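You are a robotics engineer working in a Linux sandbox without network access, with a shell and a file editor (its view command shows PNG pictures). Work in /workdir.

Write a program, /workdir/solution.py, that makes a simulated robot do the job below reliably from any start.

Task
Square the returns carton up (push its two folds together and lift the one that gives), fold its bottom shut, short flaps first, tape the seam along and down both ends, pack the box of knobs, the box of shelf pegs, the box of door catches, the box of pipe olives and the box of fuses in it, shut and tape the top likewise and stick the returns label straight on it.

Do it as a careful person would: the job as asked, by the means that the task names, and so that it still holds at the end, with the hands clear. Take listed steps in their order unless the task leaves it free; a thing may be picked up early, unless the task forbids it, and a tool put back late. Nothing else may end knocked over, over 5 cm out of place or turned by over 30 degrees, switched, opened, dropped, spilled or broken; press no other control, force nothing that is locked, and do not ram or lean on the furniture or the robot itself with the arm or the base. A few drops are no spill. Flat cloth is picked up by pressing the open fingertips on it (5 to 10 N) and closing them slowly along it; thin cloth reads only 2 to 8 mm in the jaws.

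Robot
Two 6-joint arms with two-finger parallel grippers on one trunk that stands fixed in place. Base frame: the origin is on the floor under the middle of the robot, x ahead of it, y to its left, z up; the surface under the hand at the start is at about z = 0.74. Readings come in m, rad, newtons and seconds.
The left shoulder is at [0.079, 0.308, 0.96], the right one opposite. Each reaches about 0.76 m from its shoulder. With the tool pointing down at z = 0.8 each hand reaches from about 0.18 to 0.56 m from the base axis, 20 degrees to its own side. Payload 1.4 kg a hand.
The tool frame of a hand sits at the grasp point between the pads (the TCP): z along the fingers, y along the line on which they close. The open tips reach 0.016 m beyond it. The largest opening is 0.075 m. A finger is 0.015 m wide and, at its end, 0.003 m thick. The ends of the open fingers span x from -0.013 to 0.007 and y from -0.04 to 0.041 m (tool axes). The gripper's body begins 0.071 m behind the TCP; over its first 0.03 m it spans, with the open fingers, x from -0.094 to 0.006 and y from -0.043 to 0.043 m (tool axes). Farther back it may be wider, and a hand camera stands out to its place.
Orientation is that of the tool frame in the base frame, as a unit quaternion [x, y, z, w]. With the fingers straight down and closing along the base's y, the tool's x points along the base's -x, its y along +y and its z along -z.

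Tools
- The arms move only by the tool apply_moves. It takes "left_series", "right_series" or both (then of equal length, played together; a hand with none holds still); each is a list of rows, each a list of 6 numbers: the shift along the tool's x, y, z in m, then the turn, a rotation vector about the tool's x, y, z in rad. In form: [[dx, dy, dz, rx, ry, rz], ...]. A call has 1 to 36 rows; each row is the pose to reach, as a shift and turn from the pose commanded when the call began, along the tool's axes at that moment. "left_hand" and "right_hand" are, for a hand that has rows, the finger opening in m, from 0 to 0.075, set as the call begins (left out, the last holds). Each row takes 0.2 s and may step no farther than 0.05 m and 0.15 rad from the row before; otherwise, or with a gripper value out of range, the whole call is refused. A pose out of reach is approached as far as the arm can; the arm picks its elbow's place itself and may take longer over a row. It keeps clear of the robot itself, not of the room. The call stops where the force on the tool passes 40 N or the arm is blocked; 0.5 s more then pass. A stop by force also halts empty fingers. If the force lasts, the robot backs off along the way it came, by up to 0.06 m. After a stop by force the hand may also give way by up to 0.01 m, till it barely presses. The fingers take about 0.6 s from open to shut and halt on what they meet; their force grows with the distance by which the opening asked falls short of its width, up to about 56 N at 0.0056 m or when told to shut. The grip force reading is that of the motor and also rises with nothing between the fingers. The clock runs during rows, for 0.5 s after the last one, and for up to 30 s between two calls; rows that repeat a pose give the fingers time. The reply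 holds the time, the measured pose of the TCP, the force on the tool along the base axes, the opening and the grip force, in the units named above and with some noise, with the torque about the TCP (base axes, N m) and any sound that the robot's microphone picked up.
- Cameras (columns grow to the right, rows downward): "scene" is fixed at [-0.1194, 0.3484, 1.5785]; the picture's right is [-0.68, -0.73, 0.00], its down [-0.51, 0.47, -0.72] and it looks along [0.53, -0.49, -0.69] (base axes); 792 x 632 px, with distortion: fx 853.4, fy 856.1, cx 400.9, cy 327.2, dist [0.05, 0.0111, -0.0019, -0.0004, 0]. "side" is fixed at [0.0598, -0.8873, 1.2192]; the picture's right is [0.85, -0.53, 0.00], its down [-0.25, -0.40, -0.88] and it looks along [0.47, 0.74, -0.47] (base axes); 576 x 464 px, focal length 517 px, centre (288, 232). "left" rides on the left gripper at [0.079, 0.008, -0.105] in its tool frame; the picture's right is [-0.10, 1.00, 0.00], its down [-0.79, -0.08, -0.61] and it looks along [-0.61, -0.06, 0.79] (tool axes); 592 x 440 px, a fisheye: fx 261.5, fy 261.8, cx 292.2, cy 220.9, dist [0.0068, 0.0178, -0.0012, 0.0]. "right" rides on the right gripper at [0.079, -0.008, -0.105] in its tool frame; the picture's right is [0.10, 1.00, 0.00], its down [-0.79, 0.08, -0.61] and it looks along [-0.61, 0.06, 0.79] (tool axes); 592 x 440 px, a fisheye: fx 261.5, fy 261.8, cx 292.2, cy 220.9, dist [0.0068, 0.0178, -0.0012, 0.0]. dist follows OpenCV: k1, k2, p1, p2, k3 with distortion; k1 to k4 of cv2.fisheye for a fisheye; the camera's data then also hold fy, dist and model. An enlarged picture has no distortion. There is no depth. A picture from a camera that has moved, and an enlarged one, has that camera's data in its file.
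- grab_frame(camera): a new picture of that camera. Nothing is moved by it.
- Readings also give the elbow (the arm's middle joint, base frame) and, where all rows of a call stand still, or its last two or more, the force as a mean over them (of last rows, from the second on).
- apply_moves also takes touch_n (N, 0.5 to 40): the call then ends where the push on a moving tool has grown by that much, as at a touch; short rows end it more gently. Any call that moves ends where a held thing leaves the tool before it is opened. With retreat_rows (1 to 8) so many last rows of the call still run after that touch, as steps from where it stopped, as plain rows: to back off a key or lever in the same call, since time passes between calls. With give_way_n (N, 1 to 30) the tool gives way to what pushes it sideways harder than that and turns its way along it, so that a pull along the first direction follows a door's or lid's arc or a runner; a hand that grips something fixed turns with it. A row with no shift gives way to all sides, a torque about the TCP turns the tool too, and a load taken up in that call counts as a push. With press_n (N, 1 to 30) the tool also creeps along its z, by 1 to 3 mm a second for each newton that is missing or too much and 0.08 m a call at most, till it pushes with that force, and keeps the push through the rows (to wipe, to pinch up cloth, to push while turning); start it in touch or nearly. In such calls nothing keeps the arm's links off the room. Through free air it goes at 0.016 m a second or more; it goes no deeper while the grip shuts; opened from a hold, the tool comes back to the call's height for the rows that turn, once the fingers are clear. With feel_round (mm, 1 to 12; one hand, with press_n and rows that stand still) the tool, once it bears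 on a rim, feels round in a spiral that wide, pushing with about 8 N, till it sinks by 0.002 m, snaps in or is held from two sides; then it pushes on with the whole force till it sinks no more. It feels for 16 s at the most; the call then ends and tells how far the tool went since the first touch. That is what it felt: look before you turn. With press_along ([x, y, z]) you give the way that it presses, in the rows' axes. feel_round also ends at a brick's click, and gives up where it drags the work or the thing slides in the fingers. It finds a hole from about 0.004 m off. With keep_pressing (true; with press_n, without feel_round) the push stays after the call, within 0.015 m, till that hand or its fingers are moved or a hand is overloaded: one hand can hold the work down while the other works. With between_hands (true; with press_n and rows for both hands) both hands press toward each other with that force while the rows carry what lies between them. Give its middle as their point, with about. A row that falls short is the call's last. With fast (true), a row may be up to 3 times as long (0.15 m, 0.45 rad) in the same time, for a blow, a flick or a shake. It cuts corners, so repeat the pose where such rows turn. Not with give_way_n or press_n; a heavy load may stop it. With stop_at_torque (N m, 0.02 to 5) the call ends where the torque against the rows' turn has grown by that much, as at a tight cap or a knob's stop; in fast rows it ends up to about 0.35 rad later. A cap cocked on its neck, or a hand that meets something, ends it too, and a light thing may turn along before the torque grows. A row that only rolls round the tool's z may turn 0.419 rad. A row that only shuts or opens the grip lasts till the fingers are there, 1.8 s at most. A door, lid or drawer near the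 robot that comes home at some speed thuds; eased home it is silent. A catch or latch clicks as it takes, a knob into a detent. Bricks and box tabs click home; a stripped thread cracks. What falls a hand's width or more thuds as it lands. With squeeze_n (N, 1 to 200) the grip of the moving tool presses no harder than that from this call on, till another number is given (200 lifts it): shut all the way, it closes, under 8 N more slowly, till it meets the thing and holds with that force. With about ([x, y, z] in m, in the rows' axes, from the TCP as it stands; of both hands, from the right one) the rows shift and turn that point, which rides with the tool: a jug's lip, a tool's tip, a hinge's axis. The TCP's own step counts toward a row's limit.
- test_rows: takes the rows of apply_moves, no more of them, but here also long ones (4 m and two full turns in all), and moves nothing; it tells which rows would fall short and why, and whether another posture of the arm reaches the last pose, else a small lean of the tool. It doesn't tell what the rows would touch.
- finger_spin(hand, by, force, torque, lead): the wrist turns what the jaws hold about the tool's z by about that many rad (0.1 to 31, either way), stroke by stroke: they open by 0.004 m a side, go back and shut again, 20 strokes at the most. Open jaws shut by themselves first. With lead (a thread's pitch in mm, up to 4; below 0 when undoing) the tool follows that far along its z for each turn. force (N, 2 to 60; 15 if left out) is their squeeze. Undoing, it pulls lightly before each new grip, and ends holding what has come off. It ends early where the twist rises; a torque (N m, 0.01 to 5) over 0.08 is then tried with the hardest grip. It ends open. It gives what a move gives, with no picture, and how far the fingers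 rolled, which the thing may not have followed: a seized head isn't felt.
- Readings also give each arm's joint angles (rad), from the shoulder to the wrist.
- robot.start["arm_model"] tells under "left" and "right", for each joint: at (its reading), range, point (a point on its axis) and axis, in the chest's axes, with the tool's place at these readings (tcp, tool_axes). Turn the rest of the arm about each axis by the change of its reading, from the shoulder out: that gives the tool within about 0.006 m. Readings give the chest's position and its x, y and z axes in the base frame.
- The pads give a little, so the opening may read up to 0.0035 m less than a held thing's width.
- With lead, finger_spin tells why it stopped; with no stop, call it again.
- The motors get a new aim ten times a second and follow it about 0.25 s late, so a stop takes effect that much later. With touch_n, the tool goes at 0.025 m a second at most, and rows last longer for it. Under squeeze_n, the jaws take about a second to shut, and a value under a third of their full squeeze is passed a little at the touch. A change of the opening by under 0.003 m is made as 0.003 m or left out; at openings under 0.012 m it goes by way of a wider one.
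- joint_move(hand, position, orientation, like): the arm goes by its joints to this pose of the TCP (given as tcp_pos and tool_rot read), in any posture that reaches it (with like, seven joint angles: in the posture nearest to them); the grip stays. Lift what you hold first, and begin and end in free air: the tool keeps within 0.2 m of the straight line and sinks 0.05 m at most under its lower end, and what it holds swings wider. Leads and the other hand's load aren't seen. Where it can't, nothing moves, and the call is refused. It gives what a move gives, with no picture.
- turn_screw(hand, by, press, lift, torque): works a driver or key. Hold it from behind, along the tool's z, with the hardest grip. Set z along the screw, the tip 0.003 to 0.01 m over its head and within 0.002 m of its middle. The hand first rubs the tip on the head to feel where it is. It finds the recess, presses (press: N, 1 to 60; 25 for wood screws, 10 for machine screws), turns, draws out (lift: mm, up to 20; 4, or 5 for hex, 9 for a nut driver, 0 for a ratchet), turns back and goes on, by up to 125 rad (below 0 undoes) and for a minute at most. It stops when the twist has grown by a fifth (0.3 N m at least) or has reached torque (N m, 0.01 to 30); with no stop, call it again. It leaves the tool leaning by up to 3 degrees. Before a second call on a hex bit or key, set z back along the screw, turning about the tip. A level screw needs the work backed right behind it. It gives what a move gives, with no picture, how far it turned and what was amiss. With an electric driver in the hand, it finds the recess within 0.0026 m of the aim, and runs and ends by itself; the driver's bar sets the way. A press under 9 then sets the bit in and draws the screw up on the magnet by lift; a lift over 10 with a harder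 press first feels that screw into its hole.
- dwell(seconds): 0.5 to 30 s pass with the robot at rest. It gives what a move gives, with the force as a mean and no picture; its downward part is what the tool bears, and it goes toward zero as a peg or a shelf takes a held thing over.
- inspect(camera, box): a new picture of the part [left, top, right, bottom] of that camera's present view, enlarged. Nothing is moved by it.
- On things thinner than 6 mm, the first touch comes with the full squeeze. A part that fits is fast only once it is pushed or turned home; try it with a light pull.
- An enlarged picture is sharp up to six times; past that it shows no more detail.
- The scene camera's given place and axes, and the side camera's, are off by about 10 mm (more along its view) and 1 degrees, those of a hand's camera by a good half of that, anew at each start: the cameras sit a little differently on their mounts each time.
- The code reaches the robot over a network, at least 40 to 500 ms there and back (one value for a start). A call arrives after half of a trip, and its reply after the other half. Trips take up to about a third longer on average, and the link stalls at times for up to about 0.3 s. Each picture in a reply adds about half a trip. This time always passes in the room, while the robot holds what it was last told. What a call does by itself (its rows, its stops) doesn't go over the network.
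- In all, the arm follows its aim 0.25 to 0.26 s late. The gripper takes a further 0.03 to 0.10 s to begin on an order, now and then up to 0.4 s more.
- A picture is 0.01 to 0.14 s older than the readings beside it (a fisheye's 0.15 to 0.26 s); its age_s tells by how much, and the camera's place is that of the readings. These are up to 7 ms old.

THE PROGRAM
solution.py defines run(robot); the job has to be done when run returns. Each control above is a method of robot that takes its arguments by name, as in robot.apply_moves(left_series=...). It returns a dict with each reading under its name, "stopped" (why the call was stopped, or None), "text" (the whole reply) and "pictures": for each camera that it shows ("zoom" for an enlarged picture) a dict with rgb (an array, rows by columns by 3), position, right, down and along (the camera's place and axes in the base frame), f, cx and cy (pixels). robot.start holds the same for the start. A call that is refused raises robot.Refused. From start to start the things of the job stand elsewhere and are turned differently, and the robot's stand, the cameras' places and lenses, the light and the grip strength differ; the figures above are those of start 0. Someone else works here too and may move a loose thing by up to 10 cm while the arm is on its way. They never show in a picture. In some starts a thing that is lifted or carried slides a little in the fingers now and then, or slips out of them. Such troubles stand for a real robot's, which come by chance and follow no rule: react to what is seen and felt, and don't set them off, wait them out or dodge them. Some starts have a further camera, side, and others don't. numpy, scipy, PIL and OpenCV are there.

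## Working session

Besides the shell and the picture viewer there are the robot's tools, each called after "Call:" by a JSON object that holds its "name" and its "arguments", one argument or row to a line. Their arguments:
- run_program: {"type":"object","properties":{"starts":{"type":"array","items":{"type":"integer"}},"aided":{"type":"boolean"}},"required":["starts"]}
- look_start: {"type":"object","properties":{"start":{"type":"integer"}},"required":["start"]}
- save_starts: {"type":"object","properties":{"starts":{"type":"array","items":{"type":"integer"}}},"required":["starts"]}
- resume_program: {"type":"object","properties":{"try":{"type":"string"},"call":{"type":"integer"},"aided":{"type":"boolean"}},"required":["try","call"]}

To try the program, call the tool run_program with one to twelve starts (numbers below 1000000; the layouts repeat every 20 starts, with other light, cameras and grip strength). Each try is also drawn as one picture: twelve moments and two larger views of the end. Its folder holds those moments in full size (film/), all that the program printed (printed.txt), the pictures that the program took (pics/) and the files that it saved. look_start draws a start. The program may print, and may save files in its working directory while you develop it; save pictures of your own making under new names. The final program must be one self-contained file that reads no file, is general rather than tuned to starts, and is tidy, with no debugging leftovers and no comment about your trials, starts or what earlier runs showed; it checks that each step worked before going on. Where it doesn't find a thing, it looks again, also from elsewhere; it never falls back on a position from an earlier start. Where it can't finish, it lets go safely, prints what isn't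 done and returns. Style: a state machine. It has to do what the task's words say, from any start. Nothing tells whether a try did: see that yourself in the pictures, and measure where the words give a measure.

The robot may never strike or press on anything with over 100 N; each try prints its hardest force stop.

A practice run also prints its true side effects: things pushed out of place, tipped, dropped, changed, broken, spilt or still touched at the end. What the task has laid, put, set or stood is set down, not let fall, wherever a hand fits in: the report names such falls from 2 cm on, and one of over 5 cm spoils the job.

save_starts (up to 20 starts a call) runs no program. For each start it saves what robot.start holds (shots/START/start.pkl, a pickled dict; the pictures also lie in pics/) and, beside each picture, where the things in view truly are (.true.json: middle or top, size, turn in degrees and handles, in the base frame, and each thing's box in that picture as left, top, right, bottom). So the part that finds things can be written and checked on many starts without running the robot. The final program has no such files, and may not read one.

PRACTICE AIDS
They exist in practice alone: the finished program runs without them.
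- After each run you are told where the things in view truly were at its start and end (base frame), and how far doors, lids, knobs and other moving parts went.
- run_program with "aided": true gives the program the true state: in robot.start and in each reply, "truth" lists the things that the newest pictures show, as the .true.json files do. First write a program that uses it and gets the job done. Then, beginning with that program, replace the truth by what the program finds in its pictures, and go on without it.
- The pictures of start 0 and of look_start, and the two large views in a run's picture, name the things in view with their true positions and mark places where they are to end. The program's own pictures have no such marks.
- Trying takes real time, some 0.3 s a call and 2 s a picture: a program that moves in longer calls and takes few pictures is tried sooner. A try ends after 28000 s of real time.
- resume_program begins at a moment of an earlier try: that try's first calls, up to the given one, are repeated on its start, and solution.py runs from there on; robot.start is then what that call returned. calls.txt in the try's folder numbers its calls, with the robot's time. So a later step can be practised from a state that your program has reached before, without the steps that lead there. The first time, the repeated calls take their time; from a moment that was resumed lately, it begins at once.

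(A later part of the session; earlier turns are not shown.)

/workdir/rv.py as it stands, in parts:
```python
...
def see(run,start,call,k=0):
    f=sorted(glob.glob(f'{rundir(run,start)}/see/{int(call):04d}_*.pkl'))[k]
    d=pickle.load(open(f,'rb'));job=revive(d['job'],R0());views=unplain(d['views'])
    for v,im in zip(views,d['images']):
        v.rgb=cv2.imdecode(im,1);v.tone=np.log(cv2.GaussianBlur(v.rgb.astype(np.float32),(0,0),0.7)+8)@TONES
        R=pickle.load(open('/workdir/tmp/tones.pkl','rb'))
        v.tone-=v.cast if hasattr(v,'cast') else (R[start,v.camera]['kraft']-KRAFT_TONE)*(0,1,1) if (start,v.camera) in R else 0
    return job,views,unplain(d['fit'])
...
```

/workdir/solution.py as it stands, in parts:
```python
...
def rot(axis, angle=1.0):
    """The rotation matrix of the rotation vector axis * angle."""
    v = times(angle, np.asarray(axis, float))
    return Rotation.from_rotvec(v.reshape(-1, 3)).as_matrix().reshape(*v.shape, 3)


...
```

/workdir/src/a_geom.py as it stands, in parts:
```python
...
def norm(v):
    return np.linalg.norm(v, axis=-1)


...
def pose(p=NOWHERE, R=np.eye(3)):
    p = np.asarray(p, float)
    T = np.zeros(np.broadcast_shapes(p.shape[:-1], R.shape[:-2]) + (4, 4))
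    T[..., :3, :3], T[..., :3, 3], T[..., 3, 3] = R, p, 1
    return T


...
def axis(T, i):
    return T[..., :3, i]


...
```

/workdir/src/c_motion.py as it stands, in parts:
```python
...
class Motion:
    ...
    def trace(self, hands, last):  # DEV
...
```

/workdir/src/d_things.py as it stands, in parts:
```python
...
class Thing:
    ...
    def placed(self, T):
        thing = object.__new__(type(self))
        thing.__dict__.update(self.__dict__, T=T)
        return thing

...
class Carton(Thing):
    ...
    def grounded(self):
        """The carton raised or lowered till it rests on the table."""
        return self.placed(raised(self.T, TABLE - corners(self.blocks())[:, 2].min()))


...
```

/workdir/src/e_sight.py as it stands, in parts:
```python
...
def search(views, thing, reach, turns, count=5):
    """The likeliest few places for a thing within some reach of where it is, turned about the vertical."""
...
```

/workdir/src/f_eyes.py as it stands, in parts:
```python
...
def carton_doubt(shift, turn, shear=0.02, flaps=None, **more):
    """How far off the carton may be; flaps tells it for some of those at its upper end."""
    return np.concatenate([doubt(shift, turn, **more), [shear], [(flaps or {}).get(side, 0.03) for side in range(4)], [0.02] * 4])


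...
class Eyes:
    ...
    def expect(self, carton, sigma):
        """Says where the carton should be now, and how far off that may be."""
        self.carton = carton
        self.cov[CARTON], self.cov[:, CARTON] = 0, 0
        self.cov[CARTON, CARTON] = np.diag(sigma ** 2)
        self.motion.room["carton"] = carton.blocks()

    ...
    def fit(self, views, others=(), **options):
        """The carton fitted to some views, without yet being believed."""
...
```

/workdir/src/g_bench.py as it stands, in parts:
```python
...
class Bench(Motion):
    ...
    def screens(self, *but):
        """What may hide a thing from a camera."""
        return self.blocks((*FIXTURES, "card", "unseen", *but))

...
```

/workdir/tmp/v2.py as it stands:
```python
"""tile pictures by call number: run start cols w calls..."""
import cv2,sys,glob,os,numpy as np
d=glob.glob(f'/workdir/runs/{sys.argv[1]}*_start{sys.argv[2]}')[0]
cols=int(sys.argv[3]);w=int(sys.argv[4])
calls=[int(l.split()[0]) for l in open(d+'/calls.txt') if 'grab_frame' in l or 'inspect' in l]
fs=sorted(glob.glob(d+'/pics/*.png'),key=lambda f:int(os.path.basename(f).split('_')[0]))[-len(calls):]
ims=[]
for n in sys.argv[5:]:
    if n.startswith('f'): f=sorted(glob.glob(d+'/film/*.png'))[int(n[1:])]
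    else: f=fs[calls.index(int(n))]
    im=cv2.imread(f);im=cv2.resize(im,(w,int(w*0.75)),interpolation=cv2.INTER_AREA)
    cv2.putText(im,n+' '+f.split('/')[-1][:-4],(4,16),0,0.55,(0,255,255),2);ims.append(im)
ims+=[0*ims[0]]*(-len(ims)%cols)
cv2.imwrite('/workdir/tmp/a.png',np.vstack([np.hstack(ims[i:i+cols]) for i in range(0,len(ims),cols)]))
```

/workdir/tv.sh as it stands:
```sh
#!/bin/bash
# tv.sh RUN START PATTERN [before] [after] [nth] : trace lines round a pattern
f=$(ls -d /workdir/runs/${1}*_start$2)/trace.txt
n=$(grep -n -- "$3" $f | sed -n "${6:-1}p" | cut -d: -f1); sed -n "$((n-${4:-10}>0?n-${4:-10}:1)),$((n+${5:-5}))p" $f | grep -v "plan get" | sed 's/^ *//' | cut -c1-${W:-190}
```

```bash
cd /workdir; sed -n 1,76p src/d_things.py | head -30; grep -n "^class Carton" -A105 src/d_things.py | cut -d- -f2- ; sed -n 245,372p src/j_carton.py
```

```text
# ----------------------------------------------------------------------------
# The things of the job. Colours are ranges of brightness, hue (degrees) and strength; see class View.
# ----------------------------------------------------------------------------
class Colour:
    def __init__(self, bright, hue, strength):
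        self.bright, self.hue, self.strength = bright, hue, strength

    def __call__(self, tones):
        """How well some tones fit, from 0 to 1."""
        def within(value, low, high, soft):
            return np.clip(np.minimum(value - low, high - value) / soft + 0.5, 0, 1)

        bright, red, yellow = np.moveaxis(tones, -1, 0)
        half = (self.hue[1] - self.hue[0]) / 2
        hue = wrap(deg(np.arctan2(yellow, red)) - self.hue[0] - half, 360)
        return (within(bright, *self.bright, 0.3) * within(hue, -half - 4, half + 4, 8)
                * within(np.hypot(red, yellow), *self.strength, 0.1))


class Thing:
    """Something made of blocks, with most of its colour round its heart. The parts named in round are drums."""
    round = ()
    heart = NOWHERE
    period = math.pi

    def __init__(self, T, size, colour):
        self.T, self.size, self.colour = T, np.asarray(size), colour

129:class Carton(Thing):
    def __init__(self, T, corner=SHUT, flaps=None):
        super().__init__(T, (LENGTH, WIDTH, 2 * LID), KRAFT)
        self.corner = corner
        self.flaps = flaps or {(end, side): 0.0 for end in (1, -1) for side in range(4)}

    def folded(self, sides, angle):
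        return Carton(self.T, self.corner, {**self.flaps, **{(1, side): angle for side in sides}})

    def moved(self, by):
        """The carton shifted and turned by six numbers, then sheared by one and its flaps folded by eight."""
        flaps = {key: angle + more for (key, angle), more in zip(self.flaps.items(), by[7:])}
        return Carton(nudged(self.T, by), self.corner + by[6], flaps)

    def upended(self):
        """The same carton, counted from its other end."""
        flaps = {(end, side): self.flaps[-end, -side % 4] for end, side in self.flaps}
        return Carton(self.T @ np.diag([1.0, -1, -1, 1]), math.pi - self.corner, flaps)

    def wall(self, side):
        """A wall's pose: origin in its middle, x along it, y inward, z along the tube."""
        c, s = math.cos(self.corner), math.sin(self.corner)
        ax, ay, mx, my = ((c, s, LENGTH, 0), (-1, 0, c * WIDTH, s * WIDTH))[side % 2]
        k = 1 if side < 2 else -1
        return self.T @ [[k * ax, -k * ay, 0, k * (mx + ay * BOARD) / 2], [k * ay, k * ax, 0, k * (my - ax * BOARD) / 2],
                         [0, 0, 1, 0], [0, 0, 0, 1]]

    def hinge(self, side, end=1):
        return self.wall(side) @ [[end, 0, 0, 0], [0, 1, 0, 0], [0, 0, end, end * HINGE[side % 2]], [0, 0, 0, 1]]

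    def flap(self, side, angle):
        """A flap's pose: origin in the middle of its hinge, x along that, y out of its inner face, z to its edge."""
        return self.hinge(side) @ pose(R=rot(-X, angle))

    def blocks(self):
        """Each side's wall and its two flaps."""
        out = []
        for side in range(4):
            span = (WIDTH, LENGTH)[side % 2]
            out.append((self.wall(side), np.array([span / 2, BOARD / 2, HINGE[side % 2]])))
            for end in (1, -1):
                c, s = math.cos(self.flaps[end, side]), math.sin(self.flaps[end, side])
                T = self.hinge(side, end) @ [[1, 0, 0, 0], [0, c, s, s * FLAP / 2], [0, -s, c, c * FLAP / 2], [0, 0, 0, 1]]
                out.append((T, np.array([span / 2 - SLIT, BOARD / 2, FLAP / 2])))
        return out

    def seamless(self):
        out = np.zeros((12, 6), bool)
        out[::3, 4:] = True
        for side in range(4):
            bend = self.corner if side % 2 == 0 else math.pi - self.corner
            out[3 * side, :2] = bend < 0.4, math.pi - bend < 0.4
            for i, end in ((1, 1), (2, -1)):
                out[3 * side + i, 4] = abs(self.flaps[end, side]) < 0.4
                if min(self.flaps[end, long] for long in LONG) > rad(70):
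                    out[3 * side + i, 5 if side in LONG else slice(None)] = True
        return out

    def likeness(self, inner, outer, part):
        return 0.1 + 0.9 * KRAFT(inner)

    def grounded(self):
        """The carton raised or lowered till it rests on the table."""
        return self.placed(raised(self.T, TABLE - corners(self.blocks())[:, 2].min()))


def flat_carton(x, y, yaw):
    return Carton(lying(x, y, 0, yaw) @ pose(R=rot(X, SHUT)), FLAT).grounded()


BOXES = {"knobs": ((0.085, 0.045, 0.036), Colour((3, 5.4), (-75, -20), (0.22, 3))),
         "shelf pegs": ((0.07, 0.045, 0.03), Colour((3, 5.4), (120, 190), (0.24, 3))),
         "door catches": ((0.09, 0.04, 0.034), Colour((3.3, 5.4), (46, 64), (0.9, 3))),
         "pipe olives": ((0.06, 0.042, 0.032), Colour((3, 5.4), (220, 255), (0.3, 3))),
         "fuses": ((0.065, 0.04, 0.028), Colour((3.3, 5.4), (75, 92), (0.9, 3)))}
PRINT = Colour((3.9, 6), (-200, 200), (-1, 0.24))
WHITE = Colour((4.7, 6), (-200, 200), (-1, 0.25))
WOOD = Colour((4.2, 5.6), (54, 80), (0.28, 0.85))


class Box(Thing):
    """One of the small boxes: coloured, with white print."""
    weight, middle, squeeze, play = 1.0, NOWHERE, 15, 0.008

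    def __init__(self, name, order=(0, 1, 2)):
        size, colour = np.take(BOXES[name][0], order), BOXES[name][1]
        super().__init__(pose((0, 0, TABLE + size[2] / 2)), size, colour)
        self.name, self.faded = name, Colour(colour.bright, colour.hue, (0.8 * colour.strength[0], 3))

    def postures(self):
        """Flat, on a side, and on end."""
        return [Box(self.name, order) for order in ((0, 1, 2), (0, 2, 1), (1, 2, 0))]

    def balls(self):
        return np.array([(k * (self.size[0] / 2 - 0.017), 0, 0, 0.024) for k in (-1, 0, 1)])

    def surface(self, tones):
        return np.maximum(self.colour(tones), 0.6 * PRINT(tones))

    def likeness(self, inner, outer, part):
        return np.maximum(self.faded(inner), 0.7 * PRINT(inner)) * (1 - self.colour(outer)) * (1 - 0.7 * PRINT(outer))

    def merit(self, fit):
        """From afar its thin coloured border hardly shows, so the colours in and round its outline count too."""
        inner, outer = (np.concatenate(tones) for tones in zip(*(outline.tones() for outline in fit.outlines)))
        both = min(1, self.faded(inner).mean() / 0.1) * min(1, PRINT(inner).mean() / 0.1)

        tilts = np.linspace(0, 90, 7)
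        self.approach(hand, chained(backed(poses(0), 0.045), poses(tilts)), 0.06,
                      sweep=[hull(T) for T in self.tipping(tilts, low, high)])
        self.confirm_carton()
        self.move({hand: chained(backed(poses(0), 0.03), poses(0))}, speed=0.08)
        self.move({hand: poses(3)}, speed=0.03, grip={hand: 0.022 if low < 30 else 0.03})
        self.move({hand: poses(np.linspace(3, low, 6))}, speed=0.06, grip={hand: 0}, squeeze_n=10)
        self.pinch(hand)
        self.arms[hand].take(CARTON_WEIGHT, at(inv(poses(low)[0]), origin(self.tipping(low, low, high))))
        self.move({hand: poses(np.linspace(low, high, 11)[1:-1])}, turn=0.5)
        self.arms[hand].let_go()
        self.move({hand: poses(high)}, speed=0.04)
        self.move({hand: poses(np.linspace(high, 90, 6))}, speed=0.06, grip={hand: 0.024})
        self.move({hand: backed(poses(90), 0.045)}, speed=0.06, grip={hand: 0.06})
        upright = Carton(self.tipping(90, low, high), self.carton.corner)
        self.eyes.expect(upright, carton_doubt(0.012, 0.08, 0.06, dict.fromkeys(LONG, 0.1)))
        self.stand_back()
        self.watch()
        if not self.on_end():
            raise Trouble("the carton hasn't stayed on end")

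    def on_end(self):
        return axis(self.carton.T, 2)[2] > 0.9

    def pinch(self, hand):
        self.grip({hand: 0}, squeeze_n=40)
        if not 0.0009 < self.arms[hand].width < 0.008:
            raise Trouble(f"the {hand} hand has missed the flap")

    def plan_pinch(self, side, cartons):
        """The hand and the grip that can follow a flap through some states of the carton."""
        grips, cost = flap_pinches(side, np.arange(-90, 91, 10))
        plans = []
        for hand in HANDS:
            room = 1
            for carton in cartons:
                poses = carton.flap(side, carton.flaps[1, side]) @ grips
                solid, flap = apart(carton, side)
                poses, width = (chained(backed(poses, 0.045), poses), 0.04) if carton is cartons[0] else (poses, 0)
                room = np.minimum(room, self.rate(hand, poses, width, ["carton"], solid + self.load(), gripped=flap))
            score = np.minimum(room, 0.015) - cost
            plans.append((score.max() + 0.006, hand, grips[np.argmax(score), 0]))
        plan = max(plans, key=lambda plan: plan[0])
        note("  pinch", side, plan[1], round(plan[0], 4), origin(plan[2]).round(3), axis(plan[2], 2).round(2))  # DEV
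        return plan

    def take_flap(self, hand, side, grip, later, sweep=()):
        """Pinches a flap, with the other arm clear of the poses that are to follow."""
        def pinching():
            return self.carton.flap(side, self.carton.flaps[1, side]) @ grip

        self.approach(hand, chained(backed(pinching(), 0.045), later), 0.05, sweep=sweep)
        self.confirm_carton()
        self.move({hand: chained(backed(pinching(), 0.03), pinching())}, speed=0.08)
        self.pinch(hand)

    def set_at(self, site):
        """The carton as it would stand at a place on the table."""
        return self.carton.placed(raised(site, origin(self.carton.T)[2] - TABLE))

    def draw_to(self, goal):
        """Draws the carton to where it is to stand: by a long flap or, if it is shut, between two fingertips."""
        def on_way(share):
            return self.carton.placed(between(self.carton.T, goal.T, share))

        if self.least(LONG) > 70:
            return self.slide(goal)
        plans = [(*self.plan_pinch(side, [self.carton, on_way(0.5), goal]), side) for side in LONG]
        _, hand, grip, side = plans[best(np.array([plan[0] for plan in plans]), "draw the carton into place")]
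        self.take_flap(hand, side, grip, goal.flap(side, self.carton.flaps[1, side]) @ grip, goal.blocks())
        way = np.array([on_way(share).flap(side, self.carton.flaps[1, side]) @ grip for share in np.linspace(0, 1, 6)])
        self.move({hand: way}, speed=0.06, turn=0.4, hold=1)
        self.move({hand: backed(way[-1], 0.045)}, speed=0.06, grip={hand: 0.05})
        self.eyes.expect(on_way(1), carton_doubt(0.01, 0.06, 0.04, {side: 0.1}))
        self.watch()

    def overhang(self, carton):
        return self.table[0][0] - corners(carton.blocks()[::3])[:, 0].min()

    def draw_off(self, name):
        """Draws the carton away from a box, if that lets a hand get at the box."""
        goals = [self.carton.placed(T) for T in shifted(self.carton.T, 0.045 * heading(rad(np.arange(0, 360, 30))))]
        score = [min(off_blocks(spread(goal.blocks()[::3]), self.blocks((*FIXTURES, "carton"))).min(), 0.04 - self.overhang(goal),
                     max(self.reach_of(hand, name, self.things[name].T[None], ANY_LEAN, but=["carton"], solid=goal.blocks())[0]
                         for hand in HANDS)) for goal in goals]
        if max(score) > 0.004:
            self.draw_to(goals[int(np.argmax(score))])

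    def centre(self):
        """Draws the carton to the site, unless it is there."""
        for _ in range(3):
            goal = self.set_at(self.site)
            distance, angle = gap(self.carton.T, goal.T)
            if (max(distance, 0.15 * angle) < (0.016 if self.tries[self.state] else 0.028)
                    and self.overhang(self.carton) < max(0.035, self.overhang(goal) + 0.01)):
                return
            self.draw_to(goal)

    def crease(self, side):
        """Pinches a flap and turns it in, so that its crease gives."""
        start = self.carton.flaps[1, side]
        for angle in rad([[45], [58, 45]][side % 2]):
            score, hand, grip = self.plan_pinch(side, [self.carton.folded([side], a) for a in np.linspace(start, angle, 3)])
            if score > 0.004:
                break
        best(np.array([score]), "fold a flap")
        rest, (down, twist) = 0.43 * angle, [(4, 0.3), (5, 0.45)][side % 2]
        self.take_flap(hand, side, grip, self.carton.flap(side, np.linspace(start, angle, 3)) @ grip)
        hinge = axis(self.carton.hinge(side), 0)
        poses = self.carton.flap(side, np.linspace(self.carton.flaps[1, side], angle, 12)[1:]) @ grip
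        self.move({hand: Path(poses, -down * Z, NOWHERE, -twist * hinge)}, speed=0.05, turn=0.45, hold=3)
        loose = self.carton.flap(side, rest) @ grip
        self.move({hand: loose}, speed=0.06, grip={hand: 0.05})
        self.move({hand: backed(loose, 0.045)})
        self.eyes.expect(self.carton.folded([side], rest), carton_doubt(0.008, 0.06, 0.05, {side: 0.15}))
        self.watch()

    def plan_push(self, sides, angles):
        """For each hand, the tool axes with which its fingertip can push its flap through some angles."""
        carton, found = self.carton, {}
        R = aimed(*choices(rad(np.arange(-180, 180, 20)), rad(np.arange(10, 61, 10)), rad(np.arange(-180, 180, 30))))
        for hand, side in sides.items():
            poses = tip_at(flap_tips(carton, side, angles), R)
            room = self.rate(hand, backed(poses[:, :1], 0.05))
            for i, angle in enumerate(angles):
                bent = carton.folded(sides.values(), rad(angle + 8)).blocks()
                room = np.minimum(room, self.rate(hand, poses[:, i:i + 1], but=["carton"], touched=bent + self.load()))
```

```bash
cd /workdir; grep -n "def shapes" -A22 src/j_carton.py; grep -n "^def apart" -A10 src/j_carton.py; grep -n "^def flap_pinches" -A12 src/j_carton.py; sed -n 372,450p src/j_carton.py; grep -n "def least" -A4 src/*.py; grep -n "def expect" -A22 src/f_eyes.py;  grep -n "def fit" -A50 src/f_eyes.py | head -90
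```

```text
193:    def shapes(self):
194-        carton = self.carton
195-        bends = (2, 16, 32, 50, 68, 85, 102) if self.state <= State.STAND and not self.on_end() else ()
196-        rolls = (0, 1) if State.STAND <= self.state < State.BOTTOM_TAPE else ()
197-        rolls = (0, 1, 2, -1, 0.8, -0.8) if self.state is State.TURN else rolls
198-        return [carton, *(self.lying_tube(carton.wall(3), rad(bend)) for bend in bends),
199-                *(carton.placed(level(carton.T, TABLE) @ pose(R=rot(X, k * SHUT))).grounded() for k in rolls)]
200-
201-    def square(self):
202-        if self.carton.corner < rad(78):
203-            self.open_out()
204-            self.stand_back()
205-            self.watch(sure=0.8)
206-        if self.carton.corner < rad(78):
207-            raise Trouble("the carton isn't square")
208-
209-    def tipping(self, tilt, low, high):
210-        """The lying tube's poses as it is tipped onto its far end by some angles (degrees) and carried to the site."""
211-        edge = vec(0, -WIDTH / 2 - BOARD, -HINGE[1] - FLAP)
212-        start = lying(*at(self.carton.T, edge)[:2], TABLE, yaw_of(axis(self.carton.T, 0)))
213-        s = np.clip((tilt - low) / (high - low), 0, 1)
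214-        foot = raised(between(start, self.site @ pose(edge * Y), s), np.interp(s, (0, 0.2, 0.8, 1), (0, 0.015, 0.015, 0)))
215-        return foot @ pose(R=rot(X, rad(90 - tilt))) @ pose(-edge)
60:def apart(carton, side):
61-    """A carton's blocks but for one upper flap, and that flap."""
62-    blocks = carton.blocks()
63-    flap = blocks.pop(3 * side + 1)
64-    return blocks, [flap]
65-
66-
67-def flap_tips(carton, side, angles):
68-    """Where a fingertip bears on the outside of a flap."""
69-    return at(carton.flap(side, rad(angles)), (0, -0.004, 0.066))
70-
53:def flap_pinches(side, slants):
54-    half = (WIDTH, LENGTH)[side % 2] / 2 - 0.02
55-    slant, face, share = choices(rad(slants), (1, -1), (0, -0.5, 0.5, 1))
56-    place = np.where(share == 1, -np.sign(slant), share) * half
57-    return flap_pinch(slant, face, place), (0.002 * np.abs(slant) + 0.03 * np.abs(place))[:, 0]
58-
59-
60-def apart(carton, side):
61-    """A carton's blocks but for one upper flap, and that flap."""
62-    blocks = carton.blocks()
63-    flap = blocks.pop(3 * side + 1)
64-    return blocks, [flap]
65-
                room = np.minimum(room, self.rate(hand, poses[:, i:i + 1], but=["carton"], touched=bent + self.load()))
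            score = np.minimum(room, 0.015) + 0.004 * np.minimum(R[:, 0, :, 2] @ axis(carton.wall(side), 1), 0.5) + self.whim(len(R))
            keep = np.argsort(-score)[:200:2]
            arm = self.arms[hand]
            found[hand] = R[keep, 0], score[keep], arm.balls(arm.linkage.inverse(poses[keep])[0], 0)
        (left, left_score, (P, radii)), (right, right_score, (others, _)) = found["left"], found["right"]
        wide = radii + 0.018 * (np.arange(len(radii)) < BODY.start)
        room = np.array([np.minimum(off_balls(own, wide, others, radii), off_balls(own, radii, others, wide)).min(-1) for own in P])
        score = np.minimum(np.minimum.outer(left_score, right_score), room - 0.006) + 0.2 * np.add.outer(left_score, right_score)
        i, j = np.unravel_index(np.argmax(score), score.shape)
        return score[i, j], {"left": left[i], "right": right[j]}

    def push_pair(self, pair, most, rest):
        """Pushes two opposite flaps in together, to some angle (degrees), and lets them spring back."""
        start = deg(min(self.carton.flaps[1, side] for side in pair)) - 12
        sides = dict(zip(HANDS, sorted(pair, key=lambda side: -origin(self.carton.wall(side))[1])))
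        score, R = self.plan_push(sides, np.linspace(start, min(most, 135), 4))
        best(np.array([score + 0.008]), "push two flaps in")

        def fingers(angles, forces=(0.0, 0.0)):
            return {hand: Path(tip_at(flap_tips(self.carton, side, row), R[hand]),
                               times(force, axis(self.carton.flap(side, rad(row)), 1)))
                    for (hand, side), row, force in zip(sides.items(), angles * np.ones((2, 1)), forces)}

        def reached():
            _, y, z = np.transpose([at(inv(self.carton.hinge(side)) @ self.arms[hand].now, TIP) for hand, side in sides.items()])
            note("    tips", (deg(np.arctan2(y, z)) + 3.5).round(), np.hypot(y, z).round(3))  # DEV
            return deg(np.arctan2(y, z)) + 3.5

        self.travel({hand: backed(path.poses[0], 0.045) for hand, path in fingers(vec(start)).items()}, dict.fromkeys(HANDS, 0))
        self.confirm_carton()
        self.move(fingers(vec(start)))
        aim, angle, forces = start, np.full(2, start), np.full(2, 4.0)
        with contextlib.suppress(Blocked):
            for _ in range(12):
                before, angle = angle, reached()
                stalled = (aim == most) & (angle < before + 2) & ((angle > most - 10) | (forces > 7))
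                if np.all((angle > most - 4) | stalled):
                    break
                forces = np.clip(forces + 10 * rad(aim - angle - 4), 2, 10)
                angles = np.linspace(min(max(angle.min(), aim - 10), most), min(most, angle.min() + 30), 7)[1:]
                self.move(fingers(angles, forces), speed=0.09)
                aim = angles[-1]
            self.move(fingers(np.minimum(aim, angle + 8)[:, None], forces), hold=6)
        back = np.linspace(reached(), rest - 25, 12).T
        self.move(fingers(back, np.interp(back, (rest, most), (0, 2))))
        self.eyes.expect(self.carton.folded(pair, rad(rest)), carton_doubt(0.008, 0.06, 0.05, dict.fromkeys(pair, 0.1)))
        self.retreat(HANDS)
        self.stand_back()
        self.watch()

    def least(self, pair):
        return deg(min(self.carton.flaps[1, side] for side in pair))

    def fold_short(self):
        """Folds the short flaps so far past shut that they stay level."""
        self.centre()
        for side in SHORT:
            if self.least([side]) < 12:
                self.crease(side)
        for most in (149, 160):
            if self.least(SHORT) < 84:
                self.push_pair(SHORT, most, 0.59 * most)
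        if self.least(SHORT) < 80:
            raise Trouble("the short flaps don't stay down")

    def fold_long(self):
        """Folds the long flaps so far that one hand can hold both down."""
        self.centre()
        for side in LONG:
            if self.least([side]) < 12:
                self.crease(side)
        if self.least(LONG) < 44:
            self.push_pair(LONG, 92, 52)
        if self.least(LONG) < 40:
            raise Trouble("the long flaps don't stay folded")

    def plan_clasp(self, lines, half=END):
        """How well two fingertips can press on opposite walls of the carton along some lines, and a function that
src/j_carton.py:423:    def least(self, pair):
src/j_carton.py-424-        return deg(min(self.carton.flaps[1, side] for side in pair))
src/j_carton.py-425-
src/j_carton.py-426-    def fold_short(self):
src/j_carton.py-427-        """Folds the short flaps so far past shut that they stay level."""
108:    def expect(self, carton, sigma):
109-        """Says where the carton should be now, and how far off that may be."""
110-        self.carton = carton
111-        self.cov[CARTON], self.cov[:, CARTON] = 0, 0
112-        self.cov[CARTON, CARTON] = np.diag(sigma ** 2)
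113-        self.motion.room["carton"] = carton.blocks()
114-
115-    def loosen(self, sigma):
116-        self.cov[CARTON, CARTON] += np.diag(sigma ** 2)
117-
118-    def fit(self, views, others=(), **options):
119-        """The carton fitted to some views, without yet being believed."""
120-        M = np.zeros((6 * len(views) + 15, len(self.cov)))
121-        M[-15:, CARTON] = np.eye(15)
122-        play = np.zeros(len(M))
123-        for i, view in enumerate(map(self.aligned, views)):
124-            errors = self.errors[SPAN[view.camera]]
125-            moved = np.array([self.camera(view, errors + 1e-5 * e) for e in np.eye(len(errors))])
126-            M[6 * i:6 * i + 6, SPAN[view.camera]] = nudge_between(view.T, moved).T / 1e-5
127-            play[6 * i:6 * i + 6] = HAND_PLAY * (1 if view.camera in HANDS else 0.15)
128-        cov = M @ self.cov @ M.T + np.diag(play ** 2 + 1e-11)
129-        fit = Fit(views, self.carton, cov, others, **options)
130-        fit.M, fit.cov = M, cov
118:    def fit(self, views, others=(), **options):
119-        """The carton fitted to some views, without yet being believed."""
120-        M = np.zeros((6 * len(views) + 15, len(self.cov)))
121-        M[-15:, CARTON] = np.eye(15)
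122-        play = np.zeros(len(M))
123-        for i, view in enumerate(map(self.aligned, views)):
124-            errors = self.errors[SPAN[view.camera]]
125-            moved = np.array([self.camera(view, errors + 1e-5 * e) for e in np.eye(len(errors))])
126-            M[6 * i:6 * i + 6, SPAN[view.camera]] = nudge_between(view.T, moved).T / 1e-5
127-            play[6 * i:6 * i + 6] = HAND_PLAY * (1 if view.camera in HANDS else 0.15)
128-        cov = M @ self.cov @ M.T + np.diag(play ** 2 + 1e-11)
129-        fit = Fit(views, self.carton, cov, others, **options)
130-        fit.M, fit.cov = M, cov
131-        return fit
132-
133-    def believe(self, fit):
134-        spread = self.cov @ fit.M.T
135-        self.errors = self.errors + (spread @ np.linalg.solve(fit.cov, fit.change))[:CARTON.start]
136-        told = np.linalg.solve(np.eye(len(fit.cov)) + fit.information @ fit.cov, fit.information)
137-        self.cov -= spread @ (told + told.T) @ spread.T / 2
138-        self.carton = fit.thing
139-        self.motion.room["carton"] = self.carton.blocks()
140-        self.correct_arms()
141-
142-    def correct_arms(self):
143-        for hand, arm in self.arms.items():
144-            arm.linkage = Linkage(hand, self.errors[SPAN[hand]])
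145-
146-    def pin(self):
147-        """Lets the carton's present place and heading define the frame that everything is counted in."""
148-        known = CARTON.start + np.array([0, 1, 5])
149-        self.cov -= self.cov[:, known] @ np.linalg.solve(self.cov[np.ix_(known, known)], self.cov[known])
150-
151-    def gains(self, hand, Q):
152-        """How much a look from each of some postures would tell of an arm's errors."""
153-        errors = self.errors[SPAN[hand]]
154-        moved = np.array([Linkage(hand, errors + 1e-5 * e).camera(Q) for e in np.eye(len(errors))])
155-        M = np.moveaxis(nudge_between(Linkage(hand, errors).camera(Q), moved) / 1e-5 / (2 * HAND_PLAY), 0, -1)
156-        return np.linalg.slogdet(np.eye(6) + M @ self.cov[SPAN[hand], SPAN[hand]] @ np.swapaxes(M, 1, 2))[1]
157-
158-    def refine(self, thing, views, sigma, others=(), least=0.4, **options):
159-        """A thing other than the carton, fitted to the views that show it best."""
160-        P = corners(thing.blocks())
161-        rays = np.array([origin(view.T) for view in views]) - P.mean(0)
162-        worth = np.array([view.sample(P, others)[1].mean() ** 3 * math.sqrt(view.f[0]) for view in views])
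163-        worth *= (0.3 + np.abs(unit(rays)[:, 2])) / norm(rays)
164-        views = [views[i] for i in np.argsort(-worth)[:3] if worth[i] >= least * worth.max()]
165-        play = [HAND_PLAY * (0.4 if view.camera in HANDS else 1) for view in views]
166-        return Fit(views, thing, np.diag(np.concatenate([*play, sigma]) ** 2), others, **options)
167-
168-    def candidates(self, thing, views, x_range, y_range, others):
```

```bash
cd /workdir; ./py tmp/v2.py 077 302 4 380 507 508 509 510 535 536 537 538 567 568 569 570 f9 f10 541 544; grep -n "def check_tape" -B25 -A40 src/k_tape.py | cut -d- -f2-
```

```text
    def cut(self, x):
        """Tilts the gun against the end till its blade is heard to part the tape."""
        self.heard = []
        for tilt, force in ((45, 4), (56, 5), (66, 6), (75, 6)):
            there = self.roller()[0]
            if "snap" in self.heard:
                return
            if there > x + 0.03:
                raise Trouble("the roller has slipped off the carton's end")
            self.draw(there, DOWN_THE_END, tilt, force * X, speed=0.05)

    def taped_share(self, line, hand, normal):
        """How much of a line on the carton shows tape: it has another colour than the card beside it, or a glare."""
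        P = at(self.carton.T, line[:, None, None] + times([(-0.01, -0.014, -0.037, -0.046), (0.01, 0.014, 0.037, 0.046)], Y) + 0.002 * normal)
        self.face(hand, P[::4, 0, 0], along(self.carton.T, normal), 0.7)
        view = self.eyes.take(hand)
        tones, seen = view.sample(P, self.carton.blocks())
        more = tones[:, :, :2].mean(2) - tones[:, :, 2:].mean(2)
        more[..., 0] = 0.5 * np.maximum(more[..., 0], 0)
        seen = seen.all(2)
        shown = (norm(more) * seen).sum(1) > 0.06 * seen.sum(1)
        note("  tape", "".join("?" if not s.any() else str(int(np.clip(30 * m[s].mean(), 0, 9))) for m, s in zip(norm(more), seen)))  # DEV
        im = view.rgb.copy(); [cv2.circle(im, tuple(p.round().astype(int).tolist()), 1, (0, 255, 0), -1) for p in view.project(P[::3]).reshape(-1, 2)]; cv2.imwrite(f"see/{self.calls():04d}_tape.jpg", im[:, :, ::-1])  # DEV
        return shown[seen.any(1)].mean() if seen.any() else 0.0

399:    def check_tape(self):
        self.stand_back()
        self.eyes.loosen(carton_doubt(0.006, 0.05, flaps=dict.fromkeys(LONG, 0.04)))
        self.watch()
        if self.least(LONG) < 70:
            return False
        self.eyes.carton = self.carton.folded(range(4), SHUT)
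        down = LID - np.arange(0.006, 0.034, 0.003)
        return (self.taped_share(vec(np.arange(0.006 - END, END - 0.005, 0.004), 0, LID), "right", Z) > 0.92
                and self.taped_share(vec(END, 0, down), "right", X) > 0.75
                and self.taped_share(vec(-END, 0, down), "left", -X) > 0.75)
```

View /workdir/tmp/a.png

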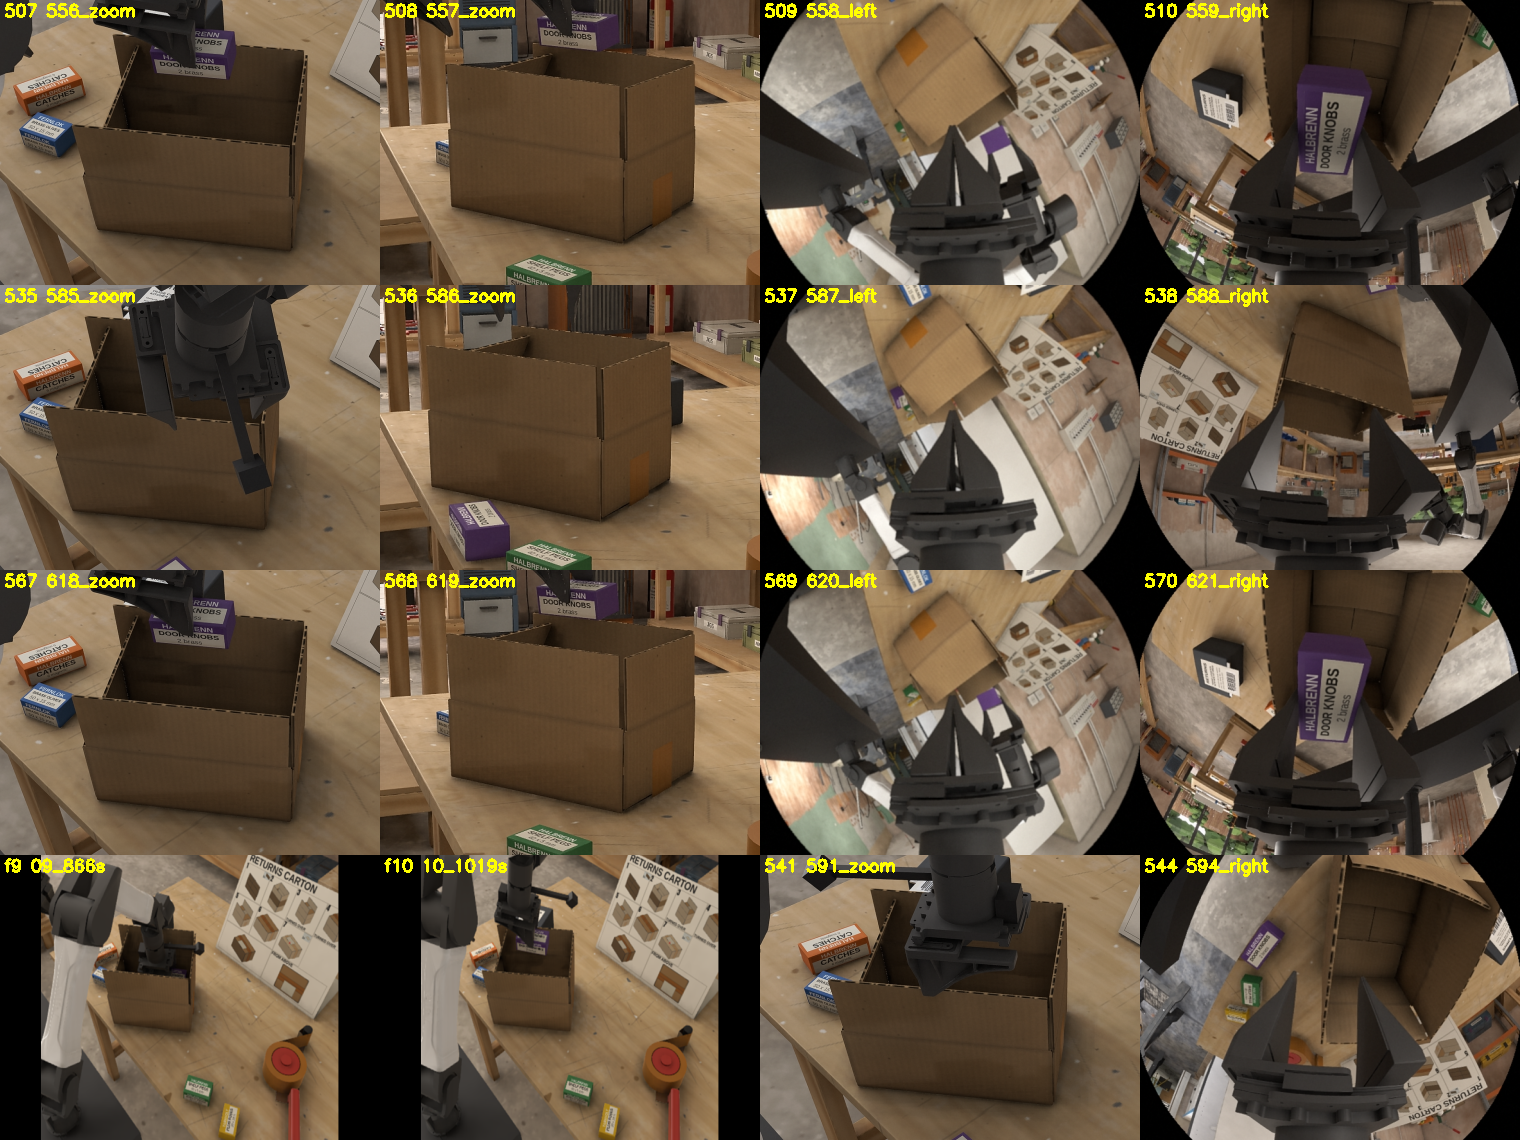

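```bash
cd /workdir; ls runs | tr '\n' ' ' | tail -c 900; echo; ls runs/073_start268 | head -40 | tr '\n' ' '; echo; cat > tmp/f1.py <<'E'
from rv import *
for d in sorted(glob.glob('/workdir/runs/073_*'))+sorted(glob.glob('/workdir/runs/068_*')):
    run,start=d.split('/')[-1].split('_start')
    cps=sorted(glob.glob(d+'/cp_*'));names=[os.path.basename(c) for c in cps]
    a=[int(n.split('_')[1]) for n in names if 'TURN' in n];b=[int(n.split('_')[1]) for n in names if 'PACK' in n]
    if not a or not b: continue
    out=[]
    for f in sorted(glob.glob(d+'/see/*watch*.pkl')):
        c=int(os.path.basename(f)[:4])
        if not a[0]<c<=b[0]: continue
        try: job,views,thing=see(run,start,c)
        except Exception as e: out.append(repr(e)[:40]);continue
        others=job.screens('carton')
        sig=carton_doubt(0.004,0.03,0.03,dict.fromkeys(range(4),0.06),height=0.002)
        job.eyes.expect(thing,sig);f0=job.eyes.fit(views,others,starts=(8,1))
        job.eyes.expect(thing.placed(thing.T@pose(R=rot(X,math.pi))).grounded(),sig);f1=job.eyes.fit(views,others,starts=(8,1))
        out.append(f'{c} up={axis(thing.T,2)[2]:.0f} n={len(views)} true {f0.evidence:.0f}/{f0.share:.2f} flip {f1.evidence:.0f}/{f1.share:.2f}')
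    print(run,start,' | '.join(out),flush=True)
E
timeout 500 ./py tmp/f1.py
```

```text
78 063_start179 065_start181 065_start187 065_start189 065_start193 065_start195 065_start197 065_start200 065_start202 065_start206 065_start212 065_start216 065_start219 066_start223 066_start224 066_start226 066_start228 066_start231 066_start233 066_start237 066_start238 066_start245 066_start247 066_start250 066_start254 067_start223 068_start223 068_start224 068_start226 068_start228 068_start231 068_start233 068_start237 068_start238 068_start245 068_start247 068_start250 068_start254 069_start226 070_start226 071_start226 072_start233 073_start266 073_start268 073_start269 073_start273 073_start274 073_start275 073_start281 073_start282 073_start287 073_start292 073_start296 073_start299 074_start268 075_start268 076_start268 077_start300 077_start301 077_start302 077_start303 077_start304 077_start305 077_start326 077_start327 077_start328 077_start329 077_start330 077_start331 
calls.txt cp_0000_SURVEY.pkl cp_0039_CLEAR.pkl cp_0095_SQUARE.pkl cp_0116_STAND.pkl cp_0138_BOTTOM_SHORT.pkl cp_0188_BOTTOM_LONG.pkl cp_0233_BOTTOM_TAPE.pkl cp_0359_TURN.pkl cp_0385_PACK.pkl cp_0405_PACK.pkl cp_0428_PACK.pkl cp_0457_PACK.pkl cp_0479_PACK.pkl cp_0525_PACK.pkl cp_0525_TOP_SHORT.pkl cp_0590_TOP_LONG.pkl cp_0636_TOP_TAPE.pkl cp_0679_TOP_TAPE.pkl cp_0684_TOP_TAPE.pkl cp_0689_TOP_TAPE.pkl cp_0694_TOP_TAPE.pkl cp_0699_TOP_TAPE.pkl cp_0704_TOP_TAPE.pkl cp_0709_TOP_TAPE.pkl cp_0714_TOP_TAPE.pkl cp_0719_TOP_TAPE.pkl cp_0724_TOP_TAPE.pkl cp_0729_TOP_TAPE.pkl cp_0734_TOP_TAPE.pkl cp_0739_TOP_TAPE.pkl cp_0744_TOP_TAPE.pkl film film.png pics printed.txt see solution.py survey.pkl trace.txt 
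073 266 414 up=-1 n=3 true 279/0.90 flip 168/0.73 | 433 up=1 n=3 true 470/0.95 flip 387/0.90
073 268 364 up=-1 n=3 true 352/0.96 flip 230/0.78 | 385 up=1 n=3 true 429/0.95 flip 343/0.90
073 269 401 up=-1 n=3 true 359/0.94 flip 223/0.74 | 419 up=1 n=3 true 405/0.94 flip 338/0.88
073 273 368 up=-1 n=3 true 331/0.94 flip 239/0.73 | 387 up=1 n=3 true -178/0.26 flip -233/0.19
073 274 438 up=-1 n=3 true 278/0.90 flip 151/0.70 | 457 up=1 n=3 true 472/0.98 flip 372/0.90
073 275 369 up=-1 n=3 true 355/0.93 flip 212/0.72 | 388 up=1 n=3 true 470/0.98 flip 357/0.89
073 281 441 up=-1 n=4 true 419/0.93 flip 258/0.78 | 461 up=1 n=4 true 566/0.95 flip 450/0.88
073 282 400 up=-1 n=4 true 490/0.95 flip 298/0.71 | 420 up=1 n=4 true 680/0.96 flip 443/0.87
073 287 405 up=-1 n=4 true 472/0.95 flip 299/0.71 | 430 up=1 n=4 true 604/0.96 flip 453/0.91
073 292 598 up=-1 n=4 true 492/0.97 flip 320/0.81 | 621 up=1 n=4 true 594/0.94 flip 391/0.82
073 296 413 up=-1 n=4 true 486/0.94 flip 295/0.75 | 434 up=1 n=4 true 651/0.97 flip 504/0.88
073 299 428 up=-1 n=4 true 380/0.89 flip 231/0.71 | 448 up=1 n=4 true 472/0.94 flip 409/0.92
068 223 363 up=-1 n=3 true 347/0.93 flip 225/0.79 | 384 up=1 n=3 true 430/0.94 flip 289/0.84
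068 224 386 up=-1 n=3 true 341/0.95 flip 208/0.80 | 405 up=1 n=3 true 446/0.93 flip 339/0.92
068 231 420 up=-1 n=3 true 334/0.96 flip 207/0.77 | 439 up=1 n=3 true 512/0.97 flip 381/0.93
068 233 372 up=-1 n=3 true 323/0.95 flip 198/0.75 | 387 up=1 n=3 true 511/0.95 flip 369/0.91
068 237 346 up=-1 n=3 true 267/0.96 flip 196/0.75 | 361 up=1 n=3 true 448/0.95 flip 325/0.86
068 238 368 up=-1 n=3 true 427/0.95 flip 256/0.80 | 387 up=1 n=3 true 423/0.92 flip 313/0.85
068 245 379 up=-1 n=4 true 422/0.94 flip 298/0.80 | 401 up=1 n=4 true 694/0.97 flip 509/0.88
068 247 412 up=-1 n=4 true 396/0.94 flip 259/0.75 | 434 up=1 n=4 true 674/0.96 flip 524/0.91
068 250 375 up=-1 n=4 true 397/0.94 flip 273/0.76 | 397 up=1 n=4 true 561/0.95 flip 422/0.87
```

```bash
cd /workdir; grep -n "def trace" -A22 src/*.py | cut -d- -f3- | cut -c1-260; W=230 ./tv.sh 073 268 "clasp misses" 6 12 | cut -c1-230
```

```text
src/c_motion.py:304:    def trace(self, hands, last):  # DEV
        reply = self.reply  # DEV
        s = f"[{self.calls()}] t={reply['time_s']:.1f}"  # DEV
        for h in sorted(hands):  # DEV
            arm = self.arms[h]  # DEV
            e = (origin(arm.now) - origin(arm.goal)) * 1000 * last  # DEV
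            a = deg(gap(arm.now, arm.goal)[1]) * last  # DEV
            s += f" {h[0]} p={(origin(arm.now) * 1000).round().astype(int).tolist()} e={e.round().astype(int).tolist()} a={a:.0f}{' q=%.2f/%.2f' % (arm.readings[2], arm.sent[2]) if arm.readings[2] < 0.85 else ''} F={np.round(reply[h + '_force']).astype(int).to
        s += "".join(f" | {k}: {v}" for k, v in reply.items() if v and not k.startswith(("left_", "right_", "chest", "text", "time_s", "pictures", "truth", "arm_model", "stops so", "stopped in")) and "joints allow" not in k)  # DEV
        note("   ", s[:300])  # DEV
[361] t=441.3 l p=[278,-35,845] e=[-1,2,-1] a=1 F=[0,0,2] w=0 r p=[467,-307,846] e=[1,-1,1] a=0 F=[-1,0,1] w=0
see watch [364] sc+le+ri share 0.96 m 0.96 n 394 0.94/0.98/0.96 p [ 0.398 -0.156  0.877] wall [ 0.469 -0.107  0.877] yaw -53.1 up -1.00 corner 92 flaps [0, 4, 0, -1] TRUE [0.329, -0.206, 0.876] yaw -53.0 tilt 90 rw=88 lw=88 rbf=95
[365] t=442.8 l p=[290,-52,845] e=[-1,1,-1] a=0 F=[-2,2,0] w=0 r p=[453,-291,844] e=[-1,-1,-1] a=0 F=[2,-1,-1] w=0
[366] t=443.8 r p=[457,-291,846] e=[2,-1,1] a=0 F=[-1,1,0] w=0
[367] t=444.8 l p=[295,-57,842] e=[-3,3,-4] a=1 F=[-2,2,0] w=0 r p=[450,-284,844] e=[1,-2,-1] a=1 F=[2,-3,-1] w=0
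[368] t=446.8 l p=[296,-55,840] e=[-2,5,-6] a=2 F=[-7,10,0] w=0 r p=[450,-283,845] e=[1,-1,0] a=1 F=[6,-6,0] w=0
clasp misses [[1.4, 1.1, -5.9], [0.4, 0.3, 0.0]]
[369] t=448.4 l p=[292,-52,844] e=[-2,2,-2] a=0 F=[0,-1,0] w=0 r p=[455,-288,847] e=[2,1,2] a=0 F=[-2,2,1] w=0
[370] t=449.3 l p=[291,-53,846] e=[-4,3,0] a=1 F=[0,1,-2] w=0 r p=[453,-285,845] e=[0,2,0] a=1 F=[2,-1,-1] w=0
[371] t=450.1 l p=[294,-57,849] e=[-3,3,3] a=0 F=[-2,3,0] w=0 r p=[450,-283,845] e=[2,-1,-1] a=1 F=[2,-3,-1] w=0
[372] t=452.4 l p=[296,-56,845] e=[-2,5,-1] a=1 F=[-6,8,1] w=0 r p=[451,-283,847] e=[2,-1,1] a=1 F=[5,-6,0] w=0
clasp misses [[1.0, 0.7, -1.3], [0.8, 0.6, 1.6]]
[373] t=456.4 l p=[331,-32,920] e=[-7,-1,2] a=1 F=[-6,6,-2] w=0 r p=[491,-255,917] e=[2,-3,-1] a=1 F=[4,-8,-1] w=0
[375] t=458.7 l p=[288,-107,916] e=[-9,2,2] a=1 F=[-8,11,-1] w=0 r p=[455,-326,915] e=[3,2,2] a=1 F=[6,-6,0] w=0
[377] t=463.8 l p=[393,-31,839] e=[-4,0,3] a=1 F=[-7,8,2] w=0 r p=[553,-252,838] e=[2,-2,2] a=1 F=[10,-8,-2] w=0
[378] t=466.0 l p=[377,-12,843] e=[-1,-4,7] a=1 F=[0,-1,-1] w=0 r p=[570,-272,840] e=[1,2,3] a=1 F=[-4,1,2] w=0
[380] t=470.8 l p=[384,42,922] e=[0,0,0] a=0 F=[0,-1,-2] w=0 r p=[401,-293,994] e=[0,0,0] a=0 F=[2,0,1] w=0
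[382] t=472.3 l p=[380,50,933] e=[-1,-1,-2] a=1 F=[0,-1,-1] w=0 r p=[378,-293,1001] e=[-2,1,-1] a=0 F=[0,-1,0] w=0
see watch [385] sc+le+ri share 0.94 m 0.94 n 473 0.94/0.99/0.89 p [ 0.464 -0.152  0.793] wall [ 0.397 -0.207  0.793] yaw -52.9 up 1.00 corner 92 flaps [0, 1, -1, 0] TRUE [0.533, -0.099, 0.792] yaw -53.0 tilt 90 lw=88 bw=92 lbf=90 
```

```bash
cd /workdir; cat > tmp/f2.py <<'E'
import glob,re,collections,numpy as np
C=collections.defaultdict(list)
for f in sorted(glob.glob('/workdir/runs/0[67][235 8]_*/trace.txt'.replace(' ',''))):
    state='?'
    for l in open(f):
        m=re.search(r'=== *(\w+)',l) or re.search(r'\b(SURVEY|CLEAR|SQUARE|STAND|BOTTOM_SHORT|BOTTOM_LONG|BOTTOM_TAPE|TURN|PACK|TOP_SHORT|TOP_LONG|TOP_TAPE|STOW|PEEL|LAY|PRESS)\b',l)
        if m: state=m.group(1)
        for m in re.finditer(r' ([lr]) p=\[.*?F=\[(.*?)\]',l):
            F=np.linalg.norm(eval(m.group(2)))
            if F>=24: C[state,m.group(1)].append((round(F),f.split('/')[-2],l.split(']')[0].strip()[1:]))
        if 'passed its limit' in l and '!!!' in l: print(f.split('/')[-2],l[:150].strip())
for k,v in C.items(): print(k,len(v),sorted(v)[::-1][:4])
E
./py tmp/f2.py; grep -n "def inverse" -A48 src/b_room.py | cut -d- -f2- | head -80; grep -n "def strain" -A14 src/*.py | cut -d- -f3-
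```

```text
062_start113 !!! in recovery ease_off stopped in row 3 (right hand): the force on the tool passed its limit at 40 N (the readings are from after the stop)
062_start113 !!! TROUBLE PACK stopped in row 13 (right hand): the force on the tool passed its limit at 40 N (the readings are from after the stop)
062_start128 !!! TROUBLE SQUARE stopped in row 15 (left hand): the force on the tool passed its limit at 40 N (the readings are from after the stop)
063_start141 !!! TROUBLE SQUARE stopped in row 20 (left hand): the force on the tool passed its limit at 40 N (the readings are from after the stop)
065_start202 !!! TROUBLE SQUARE stopped in row 4 (right hand): the force on the tool passed its limit at 40 N (the readings are from after the stop)
065_start206 !!! TROUBLE SQUARE stopped in row 9 (right hand): the force on the tool passed its limit at 40 N (the readings are from after the stop)
('PACK', 'r') 2 [(26, '062_start113', '378'), (26, '062_start113', '377')]
('TOP_TAPE', 'l') 8 [(27, '063_start179', '787'), (25, '073_start273', '1077'), (25, '063_start146', '784'), (25, '063_start146', '711')]
src/c_motion.py:82:    def strain(self, poses, loaded):
        """How far commanded postures lie ahead of their poses, as a share of what an arm bears for long."""
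        distance, angle = gap(self.linkage.forward(loaded), poses)
        return np.maximum(distance / 0.12, angle / 0.42)

    def commands(self, poses, wrench, brief=False):
        """The postures to command for a row of poses, each joint led by as much as friction holds it back."""
        (Q, loaded), trends = self.bearing(poses, wrench), []
        if not brief:
            loaded = Q + times(1 / np.maximum(self.strain(poses, loaded), 1), loaded - Q)
        for step in np.diff(np.vstack([self.meant, Q]), axis=0):
            self.trend = np.clip(self.trend + step / 0.006, -1, 1)
            trends.append(self.trend)
        self.meant, self.wrench = Q[-1], wrench[-1]
        return np.clip(loaded + FRICTION_LAG * trends + self.trim, JOINT_LOW, JOINT_HIGH)
```

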